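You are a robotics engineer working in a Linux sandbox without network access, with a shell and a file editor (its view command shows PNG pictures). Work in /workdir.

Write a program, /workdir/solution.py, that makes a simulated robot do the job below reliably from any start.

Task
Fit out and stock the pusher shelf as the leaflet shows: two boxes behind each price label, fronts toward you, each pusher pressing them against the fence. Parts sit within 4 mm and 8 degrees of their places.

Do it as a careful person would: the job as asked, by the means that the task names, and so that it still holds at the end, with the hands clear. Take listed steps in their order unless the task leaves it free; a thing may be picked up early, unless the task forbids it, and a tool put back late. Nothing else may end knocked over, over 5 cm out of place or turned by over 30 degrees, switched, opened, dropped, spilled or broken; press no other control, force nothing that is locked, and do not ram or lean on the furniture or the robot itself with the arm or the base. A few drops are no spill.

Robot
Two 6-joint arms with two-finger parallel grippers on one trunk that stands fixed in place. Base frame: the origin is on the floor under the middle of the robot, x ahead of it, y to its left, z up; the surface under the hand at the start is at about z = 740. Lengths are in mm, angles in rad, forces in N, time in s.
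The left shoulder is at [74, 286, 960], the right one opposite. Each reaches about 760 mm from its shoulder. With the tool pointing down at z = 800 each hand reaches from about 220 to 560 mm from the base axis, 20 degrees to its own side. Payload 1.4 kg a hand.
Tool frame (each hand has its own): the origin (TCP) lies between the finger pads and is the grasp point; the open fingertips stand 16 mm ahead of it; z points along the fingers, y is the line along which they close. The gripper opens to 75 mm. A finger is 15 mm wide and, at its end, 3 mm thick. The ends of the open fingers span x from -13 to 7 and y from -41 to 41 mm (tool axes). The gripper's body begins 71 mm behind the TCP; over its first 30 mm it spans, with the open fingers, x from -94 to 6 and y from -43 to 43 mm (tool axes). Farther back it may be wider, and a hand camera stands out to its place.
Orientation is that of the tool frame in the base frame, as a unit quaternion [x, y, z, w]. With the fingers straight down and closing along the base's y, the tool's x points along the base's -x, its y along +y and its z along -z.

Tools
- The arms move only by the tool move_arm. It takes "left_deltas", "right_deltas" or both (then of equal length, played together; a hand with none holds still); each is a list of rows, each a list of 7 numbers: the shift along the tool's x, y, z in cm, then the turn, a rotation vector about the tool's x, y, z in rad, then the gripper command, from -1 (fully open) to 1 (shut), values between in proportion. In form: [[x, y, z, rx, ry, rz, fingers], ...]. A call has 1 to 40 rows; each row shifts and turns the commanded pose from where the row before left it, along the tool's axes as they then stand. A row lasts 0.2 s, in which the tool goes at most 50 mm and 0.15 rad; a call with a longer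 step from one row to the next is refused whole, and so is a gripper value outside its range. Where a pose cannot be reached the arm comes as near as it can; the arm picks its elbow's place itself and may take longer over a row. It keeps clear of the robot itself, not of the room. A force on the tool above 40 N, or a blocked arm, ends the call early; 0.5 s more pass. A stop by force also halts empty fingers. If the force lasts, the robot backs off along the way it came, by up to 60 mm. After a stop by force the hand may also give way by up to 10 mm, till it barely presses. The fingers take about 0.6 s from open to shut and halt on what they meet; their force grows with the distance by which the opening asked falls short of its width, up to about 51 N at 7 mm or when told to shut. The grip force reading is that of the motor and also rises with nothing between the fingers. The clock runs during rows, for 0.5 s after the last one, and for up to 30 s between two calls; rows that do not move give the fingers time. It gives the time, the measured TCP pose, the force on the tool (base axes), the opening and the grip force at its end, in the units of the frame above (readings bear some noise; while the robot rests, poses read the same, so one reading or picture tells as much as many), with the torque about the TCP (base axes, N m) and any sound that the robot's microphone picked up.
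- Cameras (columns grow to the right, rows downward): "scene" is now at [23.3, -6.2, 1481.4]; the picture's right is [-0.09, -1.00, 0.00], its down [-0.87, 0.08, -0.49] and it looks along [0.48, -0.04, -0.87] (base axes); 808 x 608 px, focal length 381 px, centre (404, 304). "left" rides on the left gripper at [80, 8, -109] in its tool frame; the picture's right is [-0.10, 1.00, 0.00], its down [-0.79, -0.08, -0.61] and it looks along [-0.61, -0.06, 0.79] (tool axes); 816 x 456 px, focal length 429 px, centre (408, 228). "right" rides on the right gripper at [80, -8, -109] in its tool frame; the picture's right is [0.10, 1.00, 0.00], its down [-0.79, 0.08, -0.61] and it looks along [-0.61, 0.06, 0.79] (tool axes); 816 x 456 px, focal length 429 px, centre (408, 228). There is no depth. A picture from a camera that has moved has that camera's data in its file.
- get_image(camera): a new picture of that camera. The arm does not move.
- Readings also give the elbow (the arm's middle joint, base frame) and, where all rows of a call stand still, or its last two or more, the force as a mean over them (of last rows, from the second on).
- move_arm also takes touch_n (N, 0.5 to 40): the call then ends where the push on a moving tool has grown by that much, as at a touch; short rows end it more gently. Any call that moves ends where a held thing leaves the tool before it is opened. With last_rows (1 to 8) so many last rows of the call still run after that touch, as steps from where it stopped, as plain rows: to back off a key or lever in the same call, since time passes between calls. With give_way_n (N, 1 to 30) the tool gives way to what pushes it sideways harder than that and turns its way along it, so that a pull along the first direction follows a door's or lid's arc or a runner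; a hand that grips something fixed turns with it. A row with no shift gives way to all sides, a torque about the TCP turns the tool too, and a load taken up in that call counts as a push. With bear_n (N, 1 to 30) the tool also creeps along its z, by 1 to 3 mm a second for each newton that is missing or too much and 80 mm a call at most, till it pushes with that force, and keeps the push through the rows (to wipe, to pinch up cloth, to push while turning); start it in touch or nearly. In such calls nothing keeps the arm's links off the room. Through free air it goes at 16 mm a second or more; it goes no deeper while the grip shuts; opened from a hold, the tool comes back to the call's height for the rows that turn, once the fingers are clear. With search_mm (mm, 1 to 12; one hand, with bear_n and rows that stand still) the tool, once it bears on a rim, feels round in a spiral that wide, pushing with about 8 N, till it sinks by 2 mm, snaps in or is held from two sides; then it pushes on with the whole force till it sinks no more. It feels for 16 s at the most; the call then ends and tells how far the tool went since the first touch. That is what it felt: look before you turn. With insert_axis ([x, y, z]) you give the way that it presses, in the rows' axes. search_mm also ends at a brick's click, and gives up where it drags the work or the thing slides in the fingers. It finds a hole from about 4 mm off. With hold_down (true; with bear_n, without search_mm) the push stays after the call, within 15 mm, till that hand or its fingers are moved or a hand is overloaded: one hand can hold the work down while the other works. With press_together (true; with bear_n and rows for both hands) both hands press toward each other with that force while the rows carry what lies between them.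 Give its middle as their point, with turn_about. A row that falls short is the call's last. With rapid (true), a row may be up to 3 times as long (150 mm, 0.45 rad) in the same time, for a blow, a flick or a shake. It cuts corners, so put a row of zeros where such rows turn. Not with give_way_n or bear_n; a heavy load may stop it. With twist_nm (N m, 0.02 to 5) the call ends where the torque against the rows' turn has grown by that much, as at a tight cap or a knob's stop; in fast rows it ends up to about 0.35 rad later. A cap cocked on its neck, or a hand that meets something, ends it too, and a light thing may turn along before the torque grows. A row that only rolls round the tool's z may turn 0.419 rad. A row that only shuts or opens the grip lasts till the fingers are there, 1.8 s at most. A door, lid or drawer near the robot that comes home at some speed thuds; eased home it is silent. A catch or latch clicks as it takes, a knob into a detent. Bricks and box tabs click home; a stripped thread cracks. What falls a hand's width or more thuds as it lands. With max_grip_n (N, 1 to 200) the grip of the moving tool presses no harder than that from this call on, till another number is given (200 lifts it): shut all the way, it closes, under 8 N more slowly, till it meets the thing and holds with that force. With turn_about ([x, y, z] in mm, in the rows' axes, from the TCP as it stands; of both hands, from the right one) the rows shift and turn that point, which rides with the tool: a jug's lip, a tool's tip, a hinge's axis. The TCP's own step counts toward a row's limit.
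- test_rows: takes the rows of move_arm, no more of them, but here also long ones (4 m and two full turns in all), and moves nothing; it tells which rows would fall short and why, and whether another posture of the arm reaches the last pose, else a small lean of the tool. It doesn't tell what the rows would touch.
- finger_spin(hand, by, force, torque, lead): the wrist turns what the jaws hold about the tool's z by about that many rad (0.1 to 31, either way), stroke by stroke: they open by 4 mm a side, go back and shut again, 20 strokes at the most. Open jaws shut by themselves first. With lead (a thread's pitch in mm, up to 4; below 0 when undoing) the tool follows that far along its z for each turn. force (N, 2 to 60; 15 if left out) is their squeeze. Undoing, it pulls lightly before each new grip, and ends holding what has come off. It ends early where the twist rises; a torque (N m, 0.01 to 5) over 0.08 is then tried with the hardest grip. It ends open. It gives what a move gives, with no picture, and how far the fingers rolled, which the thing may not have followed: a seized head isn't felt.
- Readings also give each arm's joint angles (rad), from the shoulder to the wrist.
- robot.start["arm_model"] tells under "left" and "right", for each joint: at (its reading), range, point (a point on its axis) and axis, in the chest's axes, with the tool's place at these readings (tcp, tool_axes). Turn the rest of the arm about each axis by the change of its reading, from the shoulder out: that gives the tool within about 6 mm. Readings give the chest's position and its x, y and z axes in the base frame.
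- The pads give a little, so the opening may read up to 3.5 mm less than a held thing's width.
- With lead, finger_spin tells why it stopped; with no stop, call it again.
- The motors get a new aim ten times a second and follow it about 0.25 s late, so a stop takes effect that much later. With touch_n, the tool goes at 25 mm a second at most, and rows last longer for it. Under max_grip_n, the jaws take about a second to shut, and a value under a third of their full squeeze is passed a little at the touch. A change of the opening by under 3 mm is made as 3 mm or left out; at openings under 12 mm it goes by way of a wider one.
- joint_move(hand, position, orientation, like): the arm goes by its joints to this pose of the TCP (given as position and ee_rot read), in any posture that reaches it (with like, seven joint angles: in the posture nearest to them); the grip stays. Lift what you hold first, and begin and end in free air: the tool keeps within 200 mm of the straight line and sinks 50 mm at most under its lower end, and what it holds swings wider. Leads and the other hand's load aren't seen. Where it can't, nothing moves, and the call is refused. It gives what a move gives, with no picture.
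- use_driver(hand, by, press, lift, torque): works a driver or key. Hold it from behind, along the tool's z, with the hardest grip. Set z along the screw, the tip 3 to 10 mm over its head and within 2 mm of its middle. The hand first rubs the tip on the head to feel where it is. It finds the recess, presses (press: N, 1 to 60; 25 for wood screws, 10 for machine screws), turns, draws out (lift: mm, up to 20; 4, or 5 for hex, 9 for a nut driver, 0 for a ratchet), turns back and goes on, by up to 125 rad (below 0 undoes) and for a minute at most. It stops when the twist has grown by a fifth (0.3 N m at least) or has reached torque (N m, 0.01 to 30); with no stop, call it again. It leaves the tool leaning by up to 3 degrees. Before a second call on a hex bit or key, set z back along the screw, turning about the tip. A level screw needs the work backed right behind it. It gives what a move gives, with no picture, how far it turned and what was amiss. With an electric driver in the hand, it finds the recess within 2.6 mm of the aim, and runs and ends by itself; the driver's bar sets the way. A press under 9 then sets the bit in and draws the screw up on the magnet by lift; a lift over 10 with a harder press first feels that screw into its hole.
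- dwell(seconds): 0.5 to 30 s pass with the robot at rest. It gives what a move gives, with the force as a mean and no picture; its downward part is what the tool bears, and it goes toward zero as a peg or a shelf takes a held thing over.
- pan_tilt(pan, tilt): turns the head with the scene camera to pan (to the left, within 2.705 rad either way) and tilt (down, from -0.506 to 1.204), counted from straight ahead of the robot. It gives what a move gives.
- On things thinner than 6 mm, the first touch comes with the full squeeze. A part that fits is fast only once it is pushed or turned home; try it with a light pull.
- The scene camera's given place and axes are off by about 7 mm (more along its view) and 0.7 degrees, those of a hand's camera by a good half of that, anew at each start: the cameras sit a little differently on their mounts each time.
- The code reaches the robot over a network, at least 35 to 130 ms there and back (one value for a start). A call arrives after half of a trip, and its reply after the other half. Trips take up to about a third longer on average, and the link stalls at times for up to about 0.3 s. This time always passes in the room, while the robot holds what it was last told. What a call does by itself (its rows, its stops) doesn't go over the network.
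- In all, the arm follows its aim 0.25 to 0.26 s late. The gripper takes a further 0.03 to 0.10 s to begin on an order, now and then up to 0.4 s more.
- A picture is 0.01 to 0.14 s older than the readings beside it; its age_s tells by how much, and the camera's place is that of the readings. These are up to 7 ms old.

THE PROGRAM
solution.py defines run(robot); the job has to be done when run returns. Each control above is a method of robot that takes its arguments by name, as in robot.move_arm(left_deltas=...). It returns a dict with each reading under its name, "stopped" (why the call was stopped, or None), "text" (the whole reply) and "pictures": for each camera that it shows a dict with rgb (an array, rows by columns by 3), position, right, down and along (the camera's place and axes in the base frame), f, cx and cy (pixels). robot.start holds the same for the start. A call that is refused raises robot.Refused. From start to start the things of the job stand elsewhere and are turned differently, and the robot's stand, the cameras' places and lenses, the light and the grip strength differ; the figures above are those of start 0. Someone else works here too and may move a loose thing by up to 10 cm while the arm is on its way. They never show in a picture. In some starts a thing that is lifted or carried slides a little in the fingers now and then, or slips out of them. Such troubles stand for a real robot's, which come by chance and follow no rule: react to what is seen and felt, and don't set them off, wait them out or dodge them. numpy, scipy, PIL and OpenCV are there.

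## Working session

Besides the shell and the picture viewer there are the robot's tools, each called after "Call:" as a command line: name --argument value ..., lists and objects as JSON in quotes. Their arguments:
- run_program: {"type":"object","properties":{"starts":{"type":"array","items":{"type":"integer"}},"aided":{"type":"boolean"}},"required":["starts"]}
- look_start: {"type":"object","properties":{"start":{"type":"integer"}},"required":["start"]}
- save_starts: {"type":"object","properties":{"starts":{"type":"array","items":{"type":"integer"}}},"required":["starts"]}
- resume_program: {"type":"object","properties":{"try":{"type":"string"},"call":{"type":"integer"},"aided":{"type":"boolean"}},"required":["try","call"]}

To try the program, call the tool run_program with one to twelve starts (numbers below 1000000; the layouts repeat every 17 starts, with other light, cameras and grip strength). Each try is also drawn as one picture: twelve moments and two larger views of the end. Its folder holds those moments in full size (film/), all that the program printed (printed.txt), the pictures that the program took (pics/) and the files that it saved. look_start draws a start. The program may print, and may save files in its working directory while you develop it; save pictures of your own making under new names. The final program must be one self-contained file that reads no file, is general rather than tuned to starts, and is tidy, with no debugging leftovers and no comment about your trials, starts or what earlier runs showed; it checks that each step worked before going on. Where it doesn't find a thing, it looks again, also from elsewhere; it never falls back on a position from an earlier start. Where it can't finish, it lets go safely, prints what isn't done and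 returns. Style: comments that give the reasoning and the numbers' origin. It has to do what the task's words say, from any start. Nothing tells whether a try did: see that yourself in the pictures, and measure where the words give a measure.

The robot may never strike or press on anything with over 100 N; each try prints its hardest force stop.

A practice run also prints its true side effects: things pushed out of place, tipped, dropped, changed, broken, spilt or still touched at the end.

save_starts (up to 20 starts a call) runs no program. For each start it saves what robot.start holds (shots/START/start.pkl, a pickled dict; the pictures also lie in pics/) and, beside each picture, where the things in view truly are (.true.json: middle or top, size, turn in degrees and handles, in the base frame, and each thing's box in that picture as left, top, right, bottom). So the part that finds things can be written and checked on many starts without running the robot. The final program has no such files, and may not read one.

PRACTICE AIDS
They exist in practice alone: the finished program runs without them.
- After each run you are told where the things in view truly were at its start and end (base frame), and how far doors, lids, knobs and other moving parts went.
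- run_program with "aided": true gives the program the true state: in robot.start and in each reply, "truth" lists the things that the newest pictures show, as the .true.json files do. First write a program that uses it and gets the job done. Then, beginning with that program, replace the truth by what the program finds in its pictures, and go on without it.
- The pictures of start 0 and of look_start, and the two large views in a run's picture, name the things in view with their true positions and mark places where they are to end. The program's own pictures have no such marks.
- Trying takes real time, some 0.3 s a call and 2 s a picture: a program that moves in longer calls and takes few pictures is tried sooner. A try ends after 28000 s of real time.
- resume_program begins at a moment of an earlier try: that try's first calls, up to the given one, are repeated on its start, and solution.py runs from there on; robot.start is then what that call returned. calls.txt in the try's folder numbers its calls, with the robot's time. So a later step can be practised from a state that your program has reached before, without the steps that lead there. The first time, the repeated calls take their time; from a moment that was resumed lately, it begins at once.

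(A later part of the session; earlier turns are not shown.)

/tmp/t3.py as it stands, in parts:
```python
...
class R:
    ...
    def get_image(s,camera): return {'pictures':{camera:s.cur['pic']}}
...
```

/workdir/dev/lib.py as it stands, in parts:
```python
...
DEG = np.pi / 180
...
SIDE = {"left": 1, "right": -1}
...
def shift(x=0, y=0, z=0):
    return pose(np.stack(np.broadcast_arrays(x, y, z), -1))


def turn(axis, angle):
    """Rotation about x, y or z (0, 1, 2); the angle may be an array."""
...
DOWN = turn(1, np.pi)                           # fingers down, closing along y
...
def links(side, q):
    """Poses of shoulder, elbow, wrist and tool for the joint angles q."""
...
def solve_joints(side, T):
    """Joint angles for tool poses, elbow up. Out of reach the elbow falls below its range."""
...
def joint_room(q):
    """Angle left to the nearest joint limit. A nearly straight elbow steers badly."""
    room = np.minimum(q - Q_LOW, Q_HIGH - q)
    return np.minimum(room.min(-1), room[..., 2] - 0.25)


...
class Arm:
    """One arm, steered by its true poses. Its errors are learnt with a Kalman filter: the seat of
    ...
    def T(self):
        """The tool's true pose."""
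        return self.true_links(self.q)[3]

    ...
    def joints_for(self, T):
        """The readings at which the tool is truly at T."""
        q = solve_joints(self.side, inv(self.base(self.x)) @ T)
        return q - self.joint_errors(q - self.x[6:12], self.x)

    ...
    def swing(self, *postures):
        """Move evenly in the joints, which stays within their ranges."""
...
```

```bash
cd /workdir; cat src/e_planning.py
```

```text
# ------------------------------------------------------------------ room to move

TIGHT, ROOMY, WIDE = 1, 6, 14                   # clearances: the least, the wanted, and in travel


def skin(solids, gap=7):
    """Points along the edges of eight-cornered solids, and more thinly over their faces."""
    points = []
    for corners in solids:
        cube = corners.reshape(2, 2, 2, 3)
        counts = [int(np.linalg.norm(np.diff(cube, axis=k), axis=-1).max() / gap) + 1 for k in range(3)]
        index = np.indices(np.add(counts, 1)).reshape(3, -1).T
        outer = ((index == 0) | (index == counts)).sum(1)
        share = (index / counts)[(outer > 1) | ((outer == 1) & ((index % 3 == 0).sum(1) > 1))]
        weights = np.stack([1 - share, share], -1)
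        points.append(np.einsum("ni,nj,nk,ijkc->nc", *weights.swapaxes(0, 1), cube))
    return np.vstack(points)


@functools.cache
def hand_points(opening):
    return skin(hand_solids(opening))


@functools.cache
def own_points(kind):
    return skin([block(*zip(s.min(0), s.max(0))) for s in SHAPES[kind].solids])


def solids_of(things):
    return [put(t.T, s) for t in things for s in t.shape.solids]


class Relief:
    """Heights of solids that stand on the table, grown by a clearance. What is clear of them
    can also rise straight up."""

    CORNER, CELLS = np.array([-100, -850]), np.array([1100, 1700])      # a cell is 1 mm wide

    def __init__(self, solids):
        height = np.full(self.CELLS, TABLE, np.float32)
        for corners in solids:
            cells = self.cells(corners)
            low, high = cells.min(0), cells.max(0) + 1
            inside = cv2.fillConvexPoly(np.zeros(high - low, np.uint8),
                                        cv2.convexHull((cells - low)[:, ::-1].astype(np.int32)), 1) > 0
            faces = ConvexHull(corners).equations
            faces = faces[faces[:, 2] > 0.3]
            xy = self.CORNER + low + np.argwhere(inside)
            top = (-(xy @ faces[:, :2].T + faces[:, 3]) / faces[:, 2]).min(1)
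            patch = height[low[0]:high[0], low[1]:high[1]]
            patch[inside] = np.maximum(patch[inside], top)
        self.heights = {c: cv2.dilate(height, np.ones((2 * c + 1,) * 2)) for c in (TIGHT, ROOMY, WIDE)}

    def cells(self, points):
        return (points[..., :2] - self.CORNER + 0.5).astype(int).clip(0, self.CELLS - 1)

    def gap(self, T, points, clearance=TIGHT):
        """For each pose, how high the lowest of its points stays above the relief."""
        P = points @ np.swapaxes(T[..., :3, :3], -1, -2) + T[..., None, :3, 3]
        at = self.cells(P)
        return (P[..., 2] - self.heights[clearance][at[..., 0], at[..., 1]]).min(-1)


# The robot's own stand: its plate, the post of the head and the feet of the arms.
STAND = [block((-80, 160), (-425, 425), (TABLE, 895)), block((-80, 0), (-45, 45), (TABLE, 1500))]
STAND += [block((0, 125), (300 * s - 60, 300 * s + 60), (TABLE, 1000)) for s in (-1, 1)]


def detours(arm, q):
    """Postures above q by which a move can leave it or come to it."""
    T = links(arm.side, q)[3]
    out = T[:3, 3] * [1, 1, 0] - [60, 300 * arm.side, 0]
    out /= np.linalg.norm(out)
    found = [q]
    for up in (40, 90, 160):
        for back in (0, 15, 35, 60, 100, -40):
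            raised = solve_joints(arm.side, pose(np.array([0, 0, up]) - back * out) @ T)
            if joint_room(raised) > 0.03:
                found.append(raised)
                break
    return found + [q - [0, angle, 0, 0, 0, 0] for angle in (0.2, 0.45)]


def route(arm, goal, points, relief):
    """Postures that take the points of hand and load to the goal posture, or None. Only near its
    two ends may the way come closer to things than the wide clearance."""
    ends = [arm.true_links(q)[3] for q in (arm.q, goal)]

    def clear(a, b):
        q = a + (b - a) * np.linspace(0, 1, int(np.abs(b - a).sum() / 0.03) + 2)[:, None]
        T = arm.true_links(q)[3]
        far = np.minimum(*(np.abs((T - end)[:, :2]).dot([150, 150, 150, 1]).max(1) for end in ends)) > 25
        return (relief.gap(T, points) > 0).all() and (relief.gap(T[far], points, WIDE) > WIDE).all()

    starts = [q for q in detours(arm, arm.q) if clear(arm.q, q)]
    goals = [q for q in detours(arm, goal) if clear(q, goal)]
    for a, b in sorted(itertools.product(starts, goals),
                       key=lambda p: np.linalg.norm(np.diff([arm.q, *p, goal], axis=0), axis=1).sum()):
        for middle in ([], [(a + b) / 2 - [0, 0.3, 0, 0, 0, 0]]):
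            way = [a] + middle + [b]
            if all(map(clear, way, way[1:])):
                return [q for q, last in zip(way + [goal], [arm.q] + way) if q is not last]
    return None


def looks_at(arm, target, distances):
    """Reachable tool poses whose camera has the target in the part of its picture that the
    fingers leave free."""
    ray = arm.mount[:3, :3] @ [0, -0.27, 0.96]
    T = np.array([pose(target) @ turn(2, yaw * DEG) @ turn(1, -tilt * DEG) @ turn(0, roll * DEG) @ DOWN
                  @ pose(-arm.mount[:3, 3] - distance * ray)
                  for yaw in range(-180, 180, 20) for tilt in (-20, 0, 15, 30)
                  for roll in (-30, -15, 0, 15, 30) for distance in distances])
    return T[arm.room(T) > 0.1]


# ------------------------------------------------------------------ choosing grips

# Ways to pinch: quarter turns from closing across the thickness, the width between the pads,
# offsets along the thing, and the height of the TCP. Fence and strip are taken high, so that the
# fingertips stay above the shelf's walls and the fingers' thick part above the dividers.
PINCHES = {
    "divider": [(0, 2.9, (0, 25, 50), 49)],
    "fence": [(0, 3.6, range(0, 100, 10), 44)],
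    "strip": [(0, 10.8, range(0, 100, 15), 30)],
    "rose": [(0, 42, (0, 15, 30, 42), 66)],
    "tea": [(0, 42, (0, 15, 30, 42), 66)],
    "plaster": [(0, 40, (0, 12), 74), (1, 66, (0,), 76)],
}
PICK_PLAY = (26, 14)                            # by how much the fingers open beyond the width


class Grip:
    """A tool pose T in a thing's axes. Upright grips near the middle cost least."""

    def __init__(self, quarters, width, offset, height, tilt, slant=0):
        # Slanted pads meet a fingertip low on one face and the top edge of the other; this shift
        # lets both touch at once.
        self.T = (turn(2, quarters * np.pi / 2) @ shift(offset, -slant * abs(slant) / 150, height + abs(slant) / 3)
                  @ turn(0, slant * DEG) @ turn(1, -tilt * DEG) @ DOWN)
        self.width, self.slant = width, slant
        self.release = max(width + (8 if width > 20 else 4), 13)     # the gripper skips narrower ones
        self.cost = (offset / 45) ** 2 + (tilt / 30) ** 2 + abs(slant) / 2 + quarters % 2


@functools.cache
def grips_for(kind, slants=(0,)):
    """`slants` are angles by which the pads may miss lying flat on the thing."""
    return [Grip(quarters + half, width, offset, height, tilt, slant)
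            for quarters, width, offsets, height in PINCHES[kind] for half in (0, 2)
            for offset in sorted({s * o for o in offsets for s in (-1, 1)})
            for tilt in (-30, -25, -20, -10, 0, 10, 20, 30, 40, 50) for slant in slants]


def hover(arm, T, rise):
    """Tool poses above T, and the lean (degrees) that they need to stay in reach, or inf."""
    leans = np.array([0, 6, 12, 18])
    T = T[..., None, :, :]
    above = pose(T[..., :3, 3] + [0, 0, rise], (turn(1, -leans * DEG) @ T)[..., :3, :3])
    reached = arm.room(above) > 0.05
    first = reached.argmax(-1)
    return (np.take_along_axis(above, first[..., None, None, None], -3)[..., 0, :, :],
            np.where(reached.any(-1), leans[first], np.inf))


class Stop:
    """A pose T at which a thing is taken or left; the hand comes to it from `rise` above."""

    def __init__(self, T, rise=45, cost=0.0, exact=False):
        self.T, self.rise, self.cost, self.exact = T, rise, cost, exact


def reach_costs(arm, poses, holds, rise, exact=False):
    """Cost of each tool pose on a thing (columns) at each pose of it (rows); inf where out of reach."""
    T = poses[:, None] @ np.array(holds)
    room = arm.room(T)
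    cost = np.full(room.shape, np.inf)
    ok = room > (0.1 if exact else 0.06)
    cost[ok] = 0.15 / room[ok] + hover(arm, T[ok], rise)[1] * (1000 if exact else 0.15)
    return np.where(cost < 100, cost, np.inf)


class Planner:
    """Finds how to bring one thing to a goal among the others, by way of the table if it has to
    change hands or be turned further than a wrist can."""

    def __init__(self, arms, thing, others, ground):
        self.arms, self.thing, self.ground = arms, thing, ground
        self.others, self.itself = Relief(others), Relief(solids_of([thing]))

    def access(self, arm, grip, stop, opening):
        """Cost of the closeness to other things on the way down to a stop; inf if it touches."""
        T = stop.T @ grip.T
        above = hover(arm, T, stop.rise)[0]
        way, points = np.array([blend(T, above, k) for k in (0, 0.3, 0.6, 1)]), hand_points(round(opening))
        if self.others.gap(way, points).min() < 2:
            return np.inf
        return 2 * (self.others.gap(way, points, ROOMY).min() < 10)

    def opening(self, arm, grip, stop):
        """The widest opening with which the hand gets astride the thing, and its cost."""
        for k, play in enumerate(PICK_PLAY):
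            opening = min(grip.width + play + abs(grip.slant), 75)
            if self.itself.gap(self.thing.T @ grip.T, hand_points(round(opening))) > 2:
                cost = self.access(arm, grip, stop, opening) + k
                if cost < np.inf:
                    return opening, cost
        return 0, np.inf

    def ways(self, stops, grips, taking, most=25):
        """The cheapest (cost, arm, grip, stop) that work at any of these stops, for each hand."""
        found, holds = [], [g.T for g in grips]
        for arm in self.arms:
            costs = np.vstack([reach_costs(arm, s.T[None], holds, s.rise, s.exact) + s.cost for s in stops])
            costs += [g.cost for g in grips]
            done = set()
            for k in np.argsort(costs, None)[:np.isfinite(costs).sum()]:
                stop, grip = stops[k // len(grips)], grips[k % len(grips)]
                if grip not in done and len(done) < most:
                    extra = (self.opening(arm, grip, stop)[1] if taking else
                             self.access(arm, grip, stop, grip.release)
                             + (0 if self.itself.gap(self.thing.T @ grip.T, hand_points(60)) > 2 else np.inf))
                    if extra < np.inf:
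                        found.append((costs.flat[k] + extra, arm, grip, stop))
                        done.add(grip)
        return sorted(found, key=lambda way: way[0])

    def spots(self):
        """Free poses on the part of the table that is known to be there."""
        low, high = self.ground.min(0), self.ground.max(0)
        T = standing(*np.mgrid[low[0]:high[0]:22, low[1]:high[1]:40, 0:2 * np.pi:np.pi / 8].reshape(3, -1))
        shape = self.thing.shape
        foot = block(*zip(shape.low[:2], shape.high[:2]), [0])
        rim = ConvexHull(self.ground).equations
        corners = (foot @ np.swapaxes(T[:, :2, :3], 1, 2) + T[:, None, :2, 3])
        T = T[(corners @ rim[:, :2].T + rim[:, 2] < 0).all((1, 2))]
        base = skin([block(*zip(shape.low[:2] - 8, shape.high[:2] + 8), (0, 1))])
        return T[self.others.gap(T, base, ROOMY) > -1]

    def first_leg(self, goals):
        """The hand, the grip and the stop of the first carry toward one of the goals, or None."""
        grips = grips_for(self.thing.kind)
        takes = self.ways([Stop(self.thing.T)], grips, True, 200)
        gives = self.ways(goals, grips, False, 200)
        direct = [(a[0] + b[0], *b[1:]) for a in takes for b in gives if a[1:3] == b[1:3]]
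        best = min(direct, key=lambda way: way[0], default=(np.inf,))
        if best[0] < 12 or not takes or not gives:
            return best[1:] or None
        spots = self.spots()
        legs = [np.hstack([reach_costs(way[1], spots, [way[2].T], 45) + way[0] for way in ways[:60]])
                for ways in (takes, gives)]
        # Clearance is dear to work out, so it is added only for the pair that looks best so far.
        checked = [np.zeros(leg.shape, bool) for leg in legs]
        for _ in range(1500):
            total = legs[0].min(1) + legs[1].min(1) + 4
            if not len(total) or total.min() >= best[0]:
                break
            at = total.argmin()
            pair, stop = [leg[at].argmin() for leg in legs], Stop(spots[at])
            if all(c[at, k] for c, k in zip(checked, pair)):
                return *takes[pair[0]][1:3], stop
            for leg, c, k, ways in zip(legs, checked, pair, (takes, gives)):
                if not c[at, k]:
                    _, arm, grip, _ = ways[k]
                    leg[at, k] += self.access(arm, grip, stop, min(grip.width + PICK_PLAY[0], 75))
                    c[at, k] = True
        return best[1:] or None

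    def haul(self):
        """For a box beyond the reach of every flat grip: the hand, a slanted grip, and a stop
        nearer to that hand to which the box can be drawn along the table; or None."""
        T0, base = self.thing.T, own_points(self.thing.kind)
        slanted = grips_for(self.thing.kind, tuple(s * a for a in range(10, 41, 5) for s in (-1, 1)))
        for _, arm, grip, _ in self.ways([Stop(T0)], slanted, True, 10):
            bearing = np.arctan2(300 * arm.side - T0[1, 3], 60 - T0[0, 3])
            ends = np.array([shift(d * np.cos(bearing + a), d * np.sin(bearing + a)) @ T0
                             for d in range(40, 220, 20) for a in np.arange(-60, 61, 15) * DEG])
            flat = grips_for(self.thing.kind)
            costs = (reach_costs(arm, ends, [g.T for g in flat], 45) + [g.cost for g in flat]).min(1)
            costs += np.linalg.norm((ends - T0)[:, :3, 3], axis=1) / 60
            for k in np.argsort(costs)[:np.isfinite(costs).sum()]:
                way = np.array([blend(T0, ends[k], share) for share in np.linspace(0, 1, 20)])
                if (self.others.gap(way[4:], base, WIDE).min() > -1 and self.others.gap(way, base).min() > -1
                        and self.others.gap(way @ grip.T, hand_points(75), ROOMY).min() > ROOMY
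                        and arm.room(way @ grip.T).min() > 0.05):
                    return arm, grip, Stop(ends[k])
        return None

    def shove(self, distance):
        """The hand and the two tool poses between which its shut fingers move a pusher by this
        distance along its track, or None. The fingertips reach 16 mm down its plate."""
        lean, aside, roll = np.mgrid[0:51:7, -30:31:15, -105:106:35].reshape(3, -1) * DEG
        T = self.thing.T @ shift(z=78) @ turn(1, -lean) @ turn(0, aside) @ turn(2, roll) @ DOWN @ shift(z=-15)
        points, backs, sign = hand_points(0), np.arange(6, 44, 2), np.sign(distance)
        clear = np.array([self.itself.gap(shift(-sign * b) @ T, points, ROOMY) > 0 for b in backs])
        back = backs[clear.argmax(0)]
        starts = shift(-sign * back) @ T
        ends = shift(distance + sign * ROOMY) @ starts
        # The farther back the tips have to stay, the more of a ramp the finger is to the plate's edge.
        costs = np.where(clear.any(0), back / 4 + 2 * (lean ** 2 + aside ** 2), np.inf)
        found = []
        for arm in self.arms:
            reach = np.maximum(*(reach_costs(arm, P, [pose()], 35)[:, 0] for P in (starts, ends))) + costs
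            for k in np.argsort(reach)[:min(np.isfinite(reach).sum(), 60)]:
                way = np.array([blend(starts[k], ends[k], share) for share in np.linspace(0, 1, 12)])
                if self.others.gap(way, points, ROOMY).min() > 4:
                    found.append((reach[k], arm, starts[k], ends[k]))
                    break
        return min(found, key=lambda way: way[0])[1:] if found else None


def seat_goals(shelf, kind, y=0):
    """Where a part sits in the shelf. Dividers and the fence fit either way round."""
    x, yaws = {"divider": (POCKET_X, (0, 180)), "fence": (FENCE_X, (-90, 90)), "strip": (RIB_X, (-90,))}[kind]
    return [Stop(shelf.T @ standing(x, y, yaw * DEG, FLOOR), 30, exact=True) for yaw in yaws]


def lane_goals(shelf, kind, free_from):
    """Where a box may be let go in its lane, behind x = free_from. At the end of the arm's reach it
    leans toward the robot on its front edge, far less than the 24 degrees at which it would tip."""
    half, height = SHAPES[kind].high[1:]
    return [Stop(shelf.T @ shift(free_from + gap + height * np.sin(lean * DEG), LANES[kind], DECK)
                 @ turn(1, -lean * DEG) @ standing(half, 0, -np.pi / 2, 0), 64, lean / 3 + gap / 10)
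            for lean in (0, 5, 10, 15) for gap in (3, 14, 20)]
```

```bash
cd /workdir; cat dev/dbg.py dev/build.sh dev/layouts.py dev/pics.sh dev/mont.py dev/zoom.py; echo ------; cat dev/e4.py dev/e3.py; echo -----; cat /tmp/p1.py; ls runs; ls shots | head -30
```

```text
# ================================================================== development aids
import pickle, time
from PIL import Image
np.set_printoptions(precision=2, suppress=True, linewidth=200)
KINDS = {"shelf divider": "divider", "front fence": "fence", "price strip": "strip", "rose soap box": "rose",
         "tea soap box": "tea", "plaster box": "plaster"}

def overlay(view, used, things=None, k=2, flip=False, hidden=False):
    rgb = view.rgb.copy()
    if hidden:
        rgb[view.hidden] //= 2
    im = cv2.resize(rgb, None, fx=k, fy=k, interpolation=cv2.INTER_CUBIC)
    for t in used:
        uv = view.edges(t, things or used, 4)[2]
        for u, v in uv:
            cv2.circle(im, (int(round(((u + .5) * k - .5) * 16)), int(round(((v + .5) * k - .5) * 16))), 10, (255, 0, 0), -1, cv2.LINE_AA, 4)
    return im[::-1, ::-1].copy() if flip else im

def true_things(truth):
    out = []
    for t in truth:
        if t["name"] in KINDS:
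            kind = KINDS[t["name"]]
            yaw = (t["yaw"] + (90 if kind == "divider" else 0)) * DEG
            out.append(Thing(kind, standing(*t["centre"][:2], yaw, t["foot_top_z"][0])))
    return out

def true_shelf(truth):
    for t in truth:
        for name, y in zip(("left pusher", "middle pusher", "right pusher"), (100, -26, -126)):
            if t["name"] == name:
                return standing(t["centre"][0] - t["now"], t["centre"][1] - y, 0)

def show(T):
    return np.r_[T[:3, 3], Rotation.from_matrix(T[:3, :3]).as_euler("xyz", degrees=True)].round(1)

def tw(T):
    v = untwist(T)
    return np.r_[v[:3], v[3:] / DEG].round(2)


def true_leaflet(truth, shelf):
    for t in truth:
        if t["name"] == "leaflet":
            return Thing("leaflet", standing(*t["centre"][:2], t["yaw"] * DEG))
    return Thing("leaflet", shelf.T @ standing(315, 0, -np.pi / 2, 0))
#!/bin/bash
# usage: build.sh [experiment file]  -> solution.py ; always refreshes dev/lib.py
cd /workdir
cat src/[a-z]_*.py > dev/lib.py
if [ -n "$1" ]; then cat dev/lib.py dev/dbg.py "$1" > solution.py; else cp dev/lib.py solution.py; fi
python3 -m py_compile solution.py && rm -rf __pycache__
import json,pickle
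def layout(s):
    th={}
    for c in ['scene','left','right']:
        for t in json.load(open(f'/workdir/shots/{s}/pics/000_{c}.true.json'))['things']:
            th[(t['name'],tuple(t['centre']))]=t
    return list(th.values())
class FakeRobot:
    def __init__(s,n): s.start=pickle.load(open(f'/workdir/shots/{n}/start.pkl','rb'))
#!/bin/bash
# pics.sh [run dir or ''] glob [cols] [scale]
d=${1:-$(ls -d /workdir/runs/* | tail -1)}
cd $d; python3 -c "
import sys,glob;sys.path.insert(0,'/workdir/dev')
from mont import mont
from PIL import Image
f=sorted(sum((glob.glob(g) for g in '$2'.split()),[]));mont([Image.open(x).convert('RGB') for x in f],cols=${3:-2},scale=${4:-1},labels=f)"
import pickle,sys,numpy as np
from PIL import Image,ImageDraw
def mont(ims,out='/tmp/a.png',cols=3,scale=1.0,labels=None):
    ims=[Image.fromarray(i) if isinstance(i,np.ndarray) else i for i in ims]
    ims=[i.resize((int(i.width*scale),int(i.height*scale)),Image.LANCZOS) for i in ims]
    w=max(i.width for i in ims);h=max(i.height for i in ims)
    W=Image.new('RGB',(w*min(cols,len(ims)),h*((len(ims)+cols-1)//cols)))
    for k,i in enumerate(ims):
        W.paste(i,((k%cols)*w,(k//cols)*h))
        if labels: ImageDraw.Draw(W).text(((k%cols)*w+3,(k//cols)*h+3),str(labels[k]),fill=(255,255,0))
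    W.save(out)
import pickle,sys,numpy as np,cv2
from PIL import Image,ImageDraw
from mont import mont
def zoom(rgb,box,k,grid=True,stretch=True):
    x0,y0,x1,y1=box
    a=rgb[y0:y1,x0:x1].astype(np.float32)
    if stretch:
        lo,hi=np.percentile(a,[0.3,99.9]); a=np.clip((a-lo)/(hi-lo),0,1)*255
    im=Image.fromarray(cv2.resize(a,None,fx=k,fy=k,interpolation=cv2.INTER_CUBIC).clip(0,255).astype(np.uint8))
    d=ImageDraw.Draw(im)
    if grid:
        for x in range(-(-x0//20)*20,x1,20): d.line([((x-x0+.5)*k,0),((x-x0+.5)*k,8)],fill=(255,0,0)); d.text(((x-x0+.5)*k+2,8),str(x),fill=(255,0,0))
        for y in range(-(-y0//20)*20,y1,20): d.line([(0,(y-y0+.5)*k),(8,(y-y0+.5)*k)],fill=(255,0,0)); d.text((10,(y-y0+.5)*k-4),str(y),fill=(255,0,0))
    return im
------
def run(robot):
    L = Lab(robot, ("right",)); a = L.arms["right"]
    p = L.pushers[1]; P0 = p.T
    a.open_to(0, max_grip_n=200)
    G = lambda x, z=80, tilt=10: P0 @ shift(x, 0, z) @ turn(1, -tilt * DEG) @ DOWN
    def rep(tag):
        print(tag, (inv(P0) @ a.T)[:3, 3], a.force, a.opening, L.said(a), L.true(p))
    L.go(a, G(-45, 130)); a.move(G(-45)); rep("front")
    for x in (-25, 0, 50, 90, 100, 110, 120, 125, 130):
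        a.play(a.rows_through([a.aim, links(a.side, a.joints_for(G(x)))[3]], 10)); a.aim = links(a.side, a.joints_for(G(x)))[3]; rep(f"push {x}")
    a.relax(); a.move(G(80), step=10); rep("back"); robot.dwell(seconds=3); rep("waited")
    p.T = P0 @ shift(135)
    a.move(G(80, 150)); L.sight(a, name="locked")
    a.open_to(62); a.move(G(127, 150)); a.move(G(127, 82), step=15); a.settle(G(127, 82)); rep("astride")
    a.open_to(0, max_grip_n=20); rep("gripped"); a.aim = a.read
    for x in (122, 117, 112, 107, 100, 90, 80):
        a.play(a.rows_through([a.aim, links(a.side, a.joints_for(G(x, 82)))[3]], 5)); a.aim = links(a.side, a.joints_for(G(x, 82)))[3]; rep(f"pull {x}")
    a.open_to(62); rep("let go"); a.move(shift(z=70) @ a.T); rep("end")
def run(robot):
    L = Lab(robot, ("right",)); a = L.arms["right"]
    trials = ((0, 0), (2.5, 2), (-2.5, -2), (2.5, -1), (0, 0), (0, 0))
    for kind, G, x, w in (("fence", grasp(-15, 44, 0, 1), FENCE_X, 8), ("strip", grasp(-15, 29, 0, 1), RIB_X, 16)):
        d = [t for t in L.loose if t.kind == kind][0]
        pick(L, a, d, G, 26)
        goal = L.shelf.T @ standing(x, 0, -np.pi / 2, FLOOR); H = inv(a.grip)
        L.go(a, shift(z=50, x=-15) @ goal @ H); L.sight(a)
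        for k, (ex, ey) in enumerate(trials):
            ok = seat(L, a, goal @ shift(ex, ey), 1 if k != 4 else -1); print(kind, ex, ey, ok, L.true(d))
            if k < 5 or not ok: a.move(shift(z=25) @ a.T, step=8)
        if not ok: return
        a.held = None; a.open_to(w); a.move(shift(z=70) @ a.T); print("goal", show(goal), L.true(d)); d.T = goal
    L.sight(a, name="end")
-----
import sys,pickle,time
sys.path.insert(0,'/workdir/dev')
exec(open('/workdir/dev/lib.py').read()+open('/workdir/dev/dbg.py').read())
from layouts import *
def desc(g):
    return f"s{g.T[0,3]:.0f} t{np.degrees(np.arcsin(g.T[2,0]*-1)):.0f}{'W' if g.width==66 else ''}{f' sl{g.slant}' if g.slant else ''}"
for s in map(int,sys.argv[1:]):
    tr=layout(s); r=FakeRobot(s); arms=[Arm(r,n) for n in SIDE]
    T=true_shelf(tr); shelf=Thing('shelf',T if T is not None else standing(506,0,0)); ps=[Thing('pusher',shelf.T@shift(PUSHER_X,y)) for y in LANES.values()]
    lf=true_leaflet(tr,shelf); loose=true_things(tr); done=[]
    ground=np.vstack([put(t.T,t.shape.corners)[:,:2] for t in loose+[shelf]])
    out=[]; t0=time.time()
    def bring(kind,goals,key):
        for t in sorted([t for t in loose if t.kind==kind],key=key):
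            msg=kind[:2]+':'
            for leg in range(4):
                others=solids_of([shelf]+ps+done+[u for u in loose if u is not t])+STAND+solids_of([lf])
                P=Planner(arms,t,others,ground); w=P.first_leg(goals)
                if w is None and leg==0 and kind in LANES: w=P.haul()
                if w is None:
                    msg+=f'NONE(takes {len(P.ways([Stop(t.T)],grips_for(kind),True))} gives {len(P.ways(goals,grips_for(kind),False))} at {t.T[:2,3].round()})'; break
                arm,g,stop=w; t.T=stop.T; msg+=arm.name[0].upper()+desc(g)+(f' c{stop.cost:.1f}' if stop.cost>1.5 else '')+('' if stop in goals else f'>{show(stop.T)[[0,1,5]].round().astype(int)}>')
                if stop in goals: break
            out.append(msg); t.T=goals[0].T; loose.remove(t); done.append(t); return t
    for y in POCKET_YS: bring('divider',seat_goals(shelf,'divider',y),lambda t:-t.T[1,3])
    for k in('fence','strip'): bring(k,seat_goals(shelf,k),lambda t:0)
    def shove(p,d):
        w=Planner(arms,p,solids_of([shelf,lf]+done+loose+[u for u in ps if u is not p])+STAND,ground).shove(d); p.T=p.T@shift(d)
        out.append('pu:'+(w[0].name[0].upper()+f'{(inv(p.T@shift(-d))@w[1])[:3,3].round()} {show(w[1]@DOWN)[3:].round()}' if w else 'NONE'))
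    for p in ps: shove(p,134.5)
    for row in(0,1):
        for k in('plaster','rose','tea'):
            bring(k,lane_goals(shelf,k,-17.4+row*(3+2*SHAPES[k].high[1])),lambda t:t.T[0,3])
    for p in ps: shove(p,-20)
    print(s,shelf.T[:2,3],round(time.time()-t0),' | '.join(out[6:9]+out[15:]),flush=True)
002_start1
003_start0
004_start13
005_start13
006_start13
007_start13
008_start13
009_start13
010_start13
011_start13
0
1
10
11
12
13
14
15
16
2
3
4
5
6
7
8
9
```

View /workdir/start0/pics/000_scene.png

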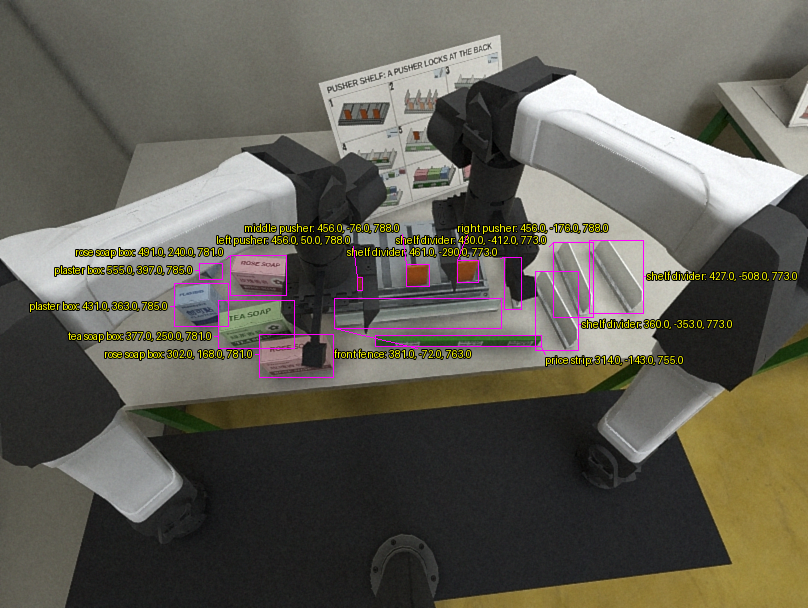

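```bash
cd /workdir; ls runs/011_start13 runs/011_start13/pics | head -60; ls runs/011_start13/*.py 2>/dev/null && sed -n '/development aids/,$p' runs/011_start13/*.py | head -200; cat shots/0/pics/000_scene.true.json | head -c 2500
```

```text
runs/011_start13:
calls.txt
film
film.png
o01_locked.jpg
pics
printed.txt
solution.py

runs/011_start13/pics:
000_left.json
000_left.png
000_right.json
000_right.png
000_scene.json
000_scene.png
004_scene.json
004_scene.png
007_right.json
007_right.png
009_right.json
009_right.png
012_right.json
012_right.png
015_right.json
015_right.png
018_right.json
018_right.png
021_right.json
021_right.png
026_scene.json
026_scene.png
028_scene.json
028_scene.png
030_scene.json
030_scene.png
032_scene.json
032_scene.png
034_scene.json
034_scene.png
036_scene.json
036_scene.png
038_scene.json
038_scene.png
040_scene.json
040_scene.png
042_scene.json
042_scene.png
044_scene.json
044_scene.png
047_scene.json
047_scene.png
049_scene.json
049_scene.png
051_right.json
051_right.png
060_scene.json
060_scene.png
062_scene.json
062_scene.png
runs/011_start13/solution.py
# ================================================================== development aids
import pickle, time
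from PIL import Image
np.set_printoptions(precision=2, suppress=True, linewidth=200)
KINDS = {"shelf divider": "divider", "front fence": "fence", "price strip": "strip", "rose soap box": "rose",
         "tea soap box": "tea", "plaster box": "plaster"}

def overlay(view, used, things=None, k=2, flip=False, hidden=False):
    rgb = view.rgb.copy()
    if hidden:
        rgb[view.hidden] //= 2
    im = cv2.resize(rgb, None, fx=k, fy=k, interpolation=cv2.INTER_CUBIC)
    for t in used:
        uv = view.edges(t, things or used, 4)[2]
        for u, v in uv:
            cv2.circle(im, (int(round(((u + .5) * k - .5) * 16)), int(round(((v + .5) * k - .5) * 16))), 10, (255, 0, 0), -1, cv2.LINE_AA, 4)
    return im[::-1, ::-1].copy() if flip else im

def true_things(truth):
    out = []
    for t in truth:
        if t["name"] in KINDS:
            kind = KINDS[t["name"]]
            yaw = (t["yaw"] + (90 if kind == "divider" else 0)) * DEG
            out.append(Thing(kind, standing(*t["centre"][:2], yaw, t["foot_top_z"][0])))
    return out

def true_shelf(truth):
    for t in truth:
        for name, y in zip(("left pusher", "middle pusher", "right pusher"), (100, -26, -126)):
            if t["name"] == name:
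                return standing(t["centre"][0] - t["now"], t["centre"][1] - y, 0)

def show(T):
    return np.r_[T[:3, 3], Rotation.from_matrix(T[:3, :3]).as_euler("xyz", degrees=True)].round(1)

def tw(T):
    v = untwist(T)
    return np.r_[v[:3], v[3:] / DEG].round(2)

class Lab:
    """Aided test bench."""
    def __init__(s, robot, names=("right", "left")):
        s.robot = robot; s.n = 0
        s.arms = {n: Arm(robot, n) for n in SIDE}
        for a in s.arms.values():
            s.park(a, False)
        s.see()
        s.shelf = Thing("shelf", true_shelf(s.truth))
        s.pushers = [Thing("pusher", s.shelf.T @ shift(y=y)) for y in LANES.values()]
        for p in s.pushers:
            for t in s.truth:
                if "pusher" in t["name"] and abs(t["centre"][1] - p.T[1, 3]) < 5: p.T = p.T @ shift(t["now"])
        s.loose = true_things(s.truth)
        for n in names:
            s.calibrate(s.arms[n])
            if n != names[-1]: s.park(s.arms[n])
    @property
    def fixed(s): return [s.shelf] + s.pushers
    @property
    def things(s): return s.fixed + s.loose
    def see(s, cam="scene"):
        r = s.robot.get_image(camera=cam); s.truth = r.get("truth"); s.view = View(r["pictures"][cam]); return s.view
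    def true(s, thing, cam="scene"):
        s.see(cam)
        c = [t for t in s.truth if KINDS.get(t["name"]) == thing.kind or thing.kind == "pusher" and "pusher" in t["name"]]
        if not c: return None
        t = min(c, key=lambda t: np.linalg.norm(np.array(t["centre"][:2]) - thing.T[:2, 3]))
        return {k: v for k, v in t.items() if k in ("centre", "yaw", "tilt", "foot_top_z", "now")}
    def park(s, a, planned=True):
        T = shift(250, 480 * a.side, 1020) @ turn(2, a.side * 45 * DEG) @ DOWN
        return s.go(a, T) if planned else a.swing(a.joints_for(T))
    def go(s, a, T):
        solids = solids_of([t for t in s.things if t is not a.held]) + surroundings(s.shelf)
        pts = hand_points(a.opening)
        if a.held is not None: pts = np.vstack([pts, put(a.grip, own_points(a.held.kind))])
        way = route(a, a.joints_for(T), pts, Relief(solids, 2), Relief(solids, 16))
        if way is None: raise Trouble("no route")
        r = a.swing(*way)
        if r or a.miss(T)[0] > 8: print("go", len(way), r, a.miss(T), s.said(a))
    def said(s, a):
        return [l for l in a.text.split("\n") if not l.startswith(("left_", "right_", "chest", "head", "clock", "left joints", "right joints"))]
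    def rep(s, a, tag, T=None):
        print(tag, "off", None if T is None else tw(inv(T) @ (a.T if a.held is None else a.held.T)), "F", a.force, "w", a.opening, a.stopped, s.said(a))
    def keep(s, view, used, name):
        s.n += 1; Image.fromarray(overlay(view, used, s.things, k=1, flip=view.size[1] < 500)).save(f"o{s.n:02d}_{name}.jpg", quality=92)
    def sight(s, a, free=(), name=None, widths=(4, 2.5, 1.5, 1, 0.7)):
        v = a.look(); used = s.fixed + list(free)
        if np.sqrt(np.diag(v.C))[3:].max() > DEG: aim_camera(v, s.fixed, s.things, 75, np.arange(-9, 10, 3))
        T0 = [t.T for t in free]
        m, c = fit(v, used, s.things, widths)
        print(" look", name, m, c, "inn", tw(inv(v.expected[0]) @ v.T), [tw(inv(T) @ t.T) for T, t in zip(T0, free)])
        if c[0] > 100 and m[0] > 0.35: a.learn(v)
        if a.held is not None: a.held.T = a.T @ a.grip
        if name: s.keep(v, used, name)
        return v
    def calibrate(s, a, count=5):
        a.open_to(75)
        solids = solids_of(s.things) + surroundings(s.shelf)
        T = looks_at(a, put(s.shelf.T, np.array([40, 60 * a.side, 20])), (280, 340))
        T = T[Relief(solids, 40).gap(T, hand_points(75)[::3]) > 50]
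        q = a.joints_for(T); far = -np.linalg.norm(q - np.median(q, 0), axis=1); seen = []
        for k in range(count):
            i = far.argmax(); seen.append(q[i]); far = np.min([np.linalg.norm(q - p, axis=1) for p in seen], 0)
            s.go(a, T[i])
            if k == 0: print(a.name, "fingers", a.find_fingers())
            s.sight(a)
        print(a.name, a.x[:3], a.x[3:18] / DEG, a.x[18:21], a.x[21:] / DEG)

def grasp(s, z, tilt=0, flip=0, lean=0):
    return shift(s, 0, z) @ turn(2, flip * np.pi) @ turn(0, lean * DEG) @ turn(1, -tilt * DEG) @ DOWN

def pick(L, a, d, G, width=30, name=None):
    a.open_to(width)
    L.go(a, shift(z=90) @ d.T @ G)
    d.C = spread((3, 3, 0), (0, 0, 2)); L.sight(a, [d], name)
    a.move(shift(z=45) @ d.T @ G); L.sight(a, [d]); d.C = None
    a.move(d.T @ G, step=15); a.settle(d.T @ G)
    a.open_to(0); a.play(a.still(2)); L.rep(a, "shut", d.T @ G)
    v = untwist(inv(G) @ inv(d.T) @ a.T); v[[1, 3, 5]] = 0
    a.held, a.grip = d, inv(G @ twist(v))
    a.move(shift(z=60) @ a.T); print("lifted", show(d.T), L.true(d), a.opening)

def cornered(goal, kind, end, side, d, pitch, roll):
    c = SHAPES[kind].high * [end, side, 0]
    return goal @ pose(c + np.array(d) * [end, side, 1]) @ turn(1, end * pitch * DEG) @ turn(0, -side * roll * DEG) @ pose(-c)

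SEATS = {"divider": (12, 1, 5.5), "fence": (12, 1, 2.8), "strip": (17, -1, 2.8)}
def seat(L, a, goal, end=None):
    d = a.held; rim, inward, pitch = SEATS[d.kind]; H = inv(a.grip)
    end = end or np.sign(H[0, 0]); half = SHAPES[d.kind].high[0]
    tip = np.array([end * half, 0, 0])
    def at(along, aside, up, pitch):
        return goal @ pose(tip + [along * end * inward, aside, up]) @ turn(1, end * pitch * DEG) @ pose(-tip) @ H
    def ends():
        return (put(inv(goal) @ d.T, np.array([tip, -tip])) - [tip, -tip]) * [end * inward, 1, 1]
    for aside in (0, 1.3, -1.3, 2.6, -2.6, 3.9, -3.9):
        a.move(at(-5, aside, rim + 4, pitch), step=12); a.settle(at(-5, aside, rim + 4, pitch), 0.6, 0.2, 2); e0 = ends()
        a.move(at(-5, aside, rim - 11, pitch), step=5); e = ends(); print("   peck", aside, e0[0], e.ravel())
        if e[0, 2] < rim - 6.5: break
        a.relax()
    else:
        return False
    y = e[0, 1]
    a.move(at(6, y, rim - 11, pitch), step=4); print("   slid", ends().ravel())
    a.move(at(ends()[0, 0], y, -2, 0), step=2); print("   level", ends().ravel(), a.force, L.said(a))
    if ends()[:, 2].max() > 3:
        a.move(shift(z=-8) @ a.T, step=3); print("   push", ends().ravel(), a.force, L.said(a))
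    return ends()[:, 2].max() < 5
def run(robot):
    L = Lab(robot, ("right",)); a = L.arms["right"]
    p = L.pushers[1]; P0 = p.T
    a.open_to(0, max_grip_n=200)
    G = lambda x, z=80, tilt=10: P0 @ shift(x, 0, z) @ turn(1, -tilt * DEG) @ DOWN
    def rep(tag):
        print(tag, (inv(P0) @ a.T)[:3, 3], a.force, a.opening, L.said(a), L.true(p))
    L.go(a, G(-45, 130)); a.move(G(-45)); rep("front")
    for x in (-25, 0, 50, 90, 100, 110, 120, 125, 130):
        a.play(a.rows_through([a.aim, links(a.side, a.joints_for(G(x)))[3]], 10)); a.aim = links(a.side, a.joints_for(G(x)))[3]; rep(f"push {x}")
    a.relax(); a.move(G(80), step=10); rep("back"); robot.dwell(seconds=3); rep("waited")
    p.T = P0 @ shift(135)
    a.move(G(80, 150)); L.sight(a, name="locked")
    a.open_to(62); a.move(G(127, 150)); a.move(G(127, 82), step=15); a.settle(G(127, 82)); rep("astride")
    a.open_to(0, max_grip_n=20); rep("gripped"); a.aim = a.read
    for x in (122, 117, 112, 107, 100, 90, 80):
        a.play(a.rows_through([a.aim, links(a.side, a.joints_for(G(x, 82)))[3]], 5)); a.aim = links(a.side, a.joints_for(G(x, 82)))[3]; rep(f"pull {x}")
    a.open_to(62); rep("let go"); a.move(shift(z=70) @ a.T); rep("end")
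{"time_s": 0.0, "things": [{"name": "shelf divider", "centre": [461.0, -290.0, 773.0], "size": [16.0, 163.0, 66.0], "yaw": -95.0, "tilt": 0, "foot_top_z": [740.0, 806.0], "box": [504, 257, 521, 309]}, {"name": "shelf divider", "centre": [360.0, -353.0, 773.0], "size": [16.0, 163.0, 66.0], "yaw": -80.0, "tilt": 0, "foot_top_z": [740.0, 806.0], "box": [535, 271, 578, 350]}, {"name": "shelf divider", "centre": [430.0, -412.0, 773.0], "size": [16.0, 163.0, 66.0], "yaw": -87.0, "tilt": 0, "foot_top_z": [740.0, 806.0], "box": [553, 242, 593, 317]}, {"name": "shelf divider", "centre": [427.0, -508.0, 773.0], "size": [16.0, 163.0, 66.0], "yaw": -80.0, "tilt": 0, "foot_top_z": [740.0, 806.0], "box": [589, 240, 643, 313]}, {"name": "front fence", "centre": [381.0, -72.0, 763.0], "size": [340.0, 12.0, 46.0], "yaw": -89.0, "tilt": 0, "foot_top_z": [740.0, 786.0], "box": [334, 298, 501, 328]}, {"name": "rose soap box", "centre": [302.0, 168.0, 781.0], "size": [118.0, 42.0, 82.0], "yaw": -88.0, "tilt": 0, "foot_top_z": [740.0, 822.0], "box": [259, 334, 333, 377]}, {"name": "rose soap box", "centre": [491.0, 240.0, 781.0], "size": [118.0, 42.0, 82.0], "yaw": -101.0, "tilt": 0, "foot_top_z": [740.0, 822.0], "box": [230, 255, 286, 295]}, {"name": "tea soap box", "centre": [377.0, 250.0, 781.0], "size": [118.0, 42.0, 82.0], "yaw": -82.0, "tilt": 0, "foot_top_z": [740.0, 822.0], "box": [218, 300, 294, 348]}, {"name": "tea soap box", "centre": [641.0, 254.0, 781.0], "size": [118.0, 42.0, 82.0], "yaw": 92.0, "tilt": 0, "foot_top_z": [740.0, 822.0]}, {"name": "plaster box", "centre": [431.0, 363.0, 785.0], "size": [66.0, 40.0, 90.0], "yaw": -84.0, "tilt": 0, "foot_top_z": [740.0, 830.0], "box": [174, 283, 228, 326]}, {"name": "plaster box", "centre": [555.0, 397.0, 785.0], "size": [66.0, 40.0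, 90.0], "yaw": -116.0, "tilt": 0, "foot_top_z": [740.0, 830.0], "box": [199, 263, 222, 279]}, {"name": "price strip", "centre": [314.0, -143.0, 755.0], "size": [328.0, 11.0, 30.0], "yaw": -95.0, "tilt": 0, "foot_top_z": [740.0, 770.0], "box": [375, 335, 541, 346]}, {"name": "left pusher", "centre": [456.0, 50.0, 788.0], "handles": [[449.0, 50.0, 823.0]], "moves": "slides", "axis": [1.0, 0.0, 0.0], "now": -0.0, "shut_open": [0.0, 135.0], "box": [357, 277, 362, 290]}, {"name": "right pusher", "centre": [456.0, -176.0, 788.0], "handles": [[448.0, -176.0, 823.0]], "moves": "slides", "axis": [1.0, 0.0, 0.0], "now": -0.0, "shut_open": [0.0, 135.0], "box": [457, 260, 478, 282]}, {"name": "middle 
```

```bash
cd /workdir; python3 - <<'E'
import pickle
L=pickle.load(open('runs/004_start13/log.pkl','rb'))
print(type(L), len(L))
x=L[0] if isinstance(L,list) else L
print(x.keys() if isinstance(x,dict) else [type(y) for y in x])
E
ls runs/003_start0; cat runs/011_start13/calls.txt | head -20; tail -30 runs/011_start13/printed.txt
```

```text
<class 'list'> 32
dict_keys(['name', 'cam', 'pic', 'truth', 'state', 'cmd'])
calls.txt
film
film.png
log.pkl
my_div0.png
my_div1.png
my_leaf0.png
my_leaf1.png
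my_leaf2.png
my_leaf3.png
my_leaf4.png
my_scene0.png
my_scene1.png
my_shelf0.png
my_shelf1.png
my_shelf2.png
my_shelf3.png
my_shelf4.png
pics
printed.txt
solution.py
1 2.9 s move_arm
2 5.1 s move_arm
3 5.2 s get_image
4 6.2 s move_arm
5 10.1 s move_arm
6 10.2 s get_image
7 10.4 s get_image
8 17.4 s move_arm
9 17.5 s get_image
10 26.0 s move_arm
11 26.1 s get_image
12 32.0 s move_arm
13 32.1 s get_image
14 38.3 s move_arm
15 38.4 s get_image
16 40.4 s move_arm
17 44.9 s move_arm
18 45.9 s move_arm
19 46.0 s get_image
20 47.0 s move_arm
 look None [0.59 0.45 0.48 0.7 ] [872  27 123   6] inn [ 1.13  3.72  1.2  -3.87  0.95 -3.73] []
 look None [0.57 0.   0.51 0.49] [778   0  74 123] inn [-5.66  1.86 -2.4  -0.87  1.08 -0.  ] []
 look None [0.57 0.6  0.69 0.61] [1039   67   93  166] inn [-1.26 -1.49  0.37 -0.76 -0.41 -0.02] []
 look None [0.61 0.   0.58 0.61] [924   0 140 101] inn [-0.68  0.2   0.26 -0.06 -0.3  -0.13] []
 look None [0.64 0.59 0.55 0.53] [781 114 135 166] inn [-0.86 -0.41  1.53 -0.28  0.18  0.12] []
right [-12.68   1.79   3.11] [-0.26 -0.57 -0.02 -0.06 -0.18  0.24 -3.72 -0.68 -4.58  0.    0.06  0.08  0.68  1.14  0.  ] [ 5.58  0.8  -2.41] [ 0.47  0.04 -0.02]
front [-42.61   1.33  84.11] [-0.1 -0.3  1. ] 0.0 [] {'centre': [356.0, -76.0, 788.0], 'now': -0.0}
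push -25 [-33.42   0.94  83.33] [-6.2 -2.2  0.1] 0.0 [] {'centre': [357.0, -76.0, 788.0], 'now': 1.0}
push 0 [-15.22   1.05  83.86] [-4.5 -1.8  0.1] 0.0 [] {'centre': [375.0, -76.0, 788.0], 'now': 19.3}
push 50 [30.12  0.63 84.21] [-5.1  0.7  1.7] 0.0 [] {'centre': [420.0, -76.0, 788.0], 'now': 64.5}
push 90 [66.21  0.84 84.2 ] [-11.5  -3.1   0.8] 0.0 [] {'centre': [456.0, -76.0, 788.0], 'now': 100.6}
push 100 [75.91  0.45 84.21] [-11.9  -3.5   0.4] 0.0 [] {'centre': [356.0, -176.0, 788.0], 'now': -0.0}
push 110 [85.42  0.67 83.95] [-14.4  -4.5   0.9] 0.0 [] {'centre': [356.0, -176.0, 788.0], 'now': -0.0}
push 120 [94.53  0.6  83.97] [-15.   -4.6   0.8] 0.0 [] {'centre': [356.0, -176.0, 788.0], 'now': -0.0}
push 125 [101.39   0.72  84.61] [2.4 4.2 1.4] 0.0 [] {'centre': [356.0, -176.0, 788.0], 'now': -0.0}
push 130 [101.36   0.76  84.64] [-8.9 -2.6  1.1] 0.0 [] {'centre': [356.0, -176.0, 788.0], 'now': -0.0}
back [81.56  0.44 79.33] [-6.4 -3.9  0.2] 0.0 [] {'centre': [356.0, -176.0, 788.0], 'now': -0.0}
waited [81.56  0.44 79.33] [-6.4 -3.9  0.2] 0.0 [] {'centre': [356.0, -176.0, 788.0], 'now': -0.0}
 look locked [0.62 0.   0.57 0.  ] [702   0  73   0] inn [-1.32  0.81 -0.01  0.06 -0.13  0.08] []
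astride [126.73  -2.04  79.76] [-9.5 -4.2 -0.2] 61.7 [] {'centre': [490.0, -76.0, 788.0], 'now': 134.5}
gripped [128.12  -0.32  82.51] [-0.7  0.3  0.3] 43.5 [] {'centre': [490.0, -76.0, 788.0], 'now': 134.6}
pull 122 [126.81   0.9   82.85] [5.8 3.  0.6] 43.5 [] {'centre': [490.0, -76.0, 788.0], 'now': 134.4}
pull 117 [126.16   1.31  83.07] [8.4 4.3 1. ] 43.4 [] {'centre': [490.0, -76.0, 788.0], 'now': 134.3}
pull 112 [110.15  -0.34  82.91] [2.7 2.7 0. ] 43.7 [] {'centre': [468.0, -76.0, 788.0], 'now': 112.6}
pull 107 [94.82 -0.75 82.97] [2.9 2.3 1.1] 43.5 [] {'centre': [456.0, -76.0, 788.0], 'now': 100.1}
pull 100 [86.47 -0.45 82.57] [0.  0.7 1.9] 43.5 [] {'centre': [448.0, -76.0, 788.0], 'now': 92.0}
pull 90 [77.18 -0.65 82.5 ] [1.1 3.1 2.2] 43.5 [] {'centre': [438.0, -76.0, 788.0], 'now': 82.5}
pull 80 [66.9  -0.52 82.59] [1.  2.7 2.7] 43.5 [] {'centre': [428.0, -76.0, 788.0], 'now': 72.0}
let go [74.59  0.82 82.07] [0.1 1.6 0.3] 61.5 [] {'centre': [356.0, -76.0, 788.0], 'now': -0.0}
end [ 76.04   1.34 146.9 ] [-4.7 -3.6 -3.1] 61.5 [] {'centre': [356.0, -76.0, 788.0], 'now': -0.0}
```

```bash
cd /workdir; cat > dev/collect.py <<'E'
def run(robot):
    arms = [Arm(robot, n) for n in SIDE]
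    for a in arms:
        a.swing(a.joints_for(shift(170, 540 * a.side, 1040) @ turn(2, a.side * 65 * DEG) @ DOWN))
        print(a.name, a.q, a.stopped)
    log = []
    for pan, tilt in ((0, 1.0), (0.45, 1.0), (-0.45, 1.0)):
        robot.pan_tilt(pan=pan, tilt=tilt)
        r = robot.get_image(camera="scene")
        log.append(dict(pic=r["pictures"]["scene"], truth=r["truth"], q=[a.q for a in arms]))
    pickle.dump(log, open("log.pkl", "wb"))
E
python3 - <<'E'
import sys
sys.path.insert(0,'/workdir/dev')
exec(open('/workdir/dev/lib.py').read()+open('/workdir/dev/dbg.py').read())
for side in (1,-1):
  for p,yaw in (((170,540,1040),65),((170,540,1020),65),((150,560,1040),70),((250,480,1020),45)):
    q=solve_joints(side,shift(p[0],p[1]*side,p[2])@turn(2,side*yaw*DEG)@DOWN); print(q,joint_room(q),[T[:3,3] for T in links(side,q)])
E
dev/build.sh dev/collect.py
```

```text
[-1.14  0.16  1.41  1.57  1.57 -0.01] -0.03505866508199795 [array([ 68.35, 318.17, 960.  ]), array([  86.29,  357.21, 1220.48]), array([ 188.6 ,  579.88, 1280.3 ]), array([ 170.,  540., 1040.])]
[-1.14  0.15  1.51  1.49  1.57 -0.01] 0.04845199940291489 [array([ 68.35, 318.17, 960.  ]), array([  84.56,  353.45, 1221.13]), array([ 188.6 ,  579.88, 1260.3 ]), array([ 170.,  540., 1020.])]
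[-1.24  0.21  1.35  1.58  1.57 -0.01] -0.044029201367866255 [array([ 66.58, 318.89, 960.  ]), array([  84.57,  370.47, 1218.29]), array([ 165.05,  601.35, 1280.3 ]), array([ 150.,  560., 1040.])]
[-0.76  0.14  1.52  1.49  1.57  0.02] 0.049809924039761366 [array([ 74.47, 313.81, 960.  ]), array([ 100.85,  339.  , 1221.47]), array([ 281.11,  511.11, 1260.3 ]), array([ 250.,  480., 1020.])]
[-1.14  0.16  1.41  1.57  1.57 -0.01] -0.03505866508199795 [array([  68.35, -318.17,  960.  ]), array([  86.29, -357.21, 1220.48]), array([ 188.6 , -579.88, 1280.3 ]), array([ 170., -540., 1040.])]
[-1.14  0.15  1.51  1.49  1.57 -0.01] 0.04845199940291489 [array([  68.35, -318.17,  960.  ]), array([  84.56, -353.45, 1221.13]), array([ 188.6 , -579.88, 1260.3 ]), array([ 170., -540., 1020.])]
[-1.24  0.21  1.35  1.58  1.57 -0.01] -0.044029201367866255 [array([  66.58, -318.89,  960.  ]), array([  84.57, -370.47, 1218.29]), array([ 165.05, -601.35, 1280.3 ]), array([ 150., -560., 1040.])]
[-0.76  0.14  1.52  1.49  1.57  0.02] 0.049809924039761366 [array([  74.47, -313.81,  960.  ]), array([ 100.85, -339.  , 1221.47]), array([ 281.11, -511.11, 1260.3 ]), array([ 250., -480., 1020.])]
```

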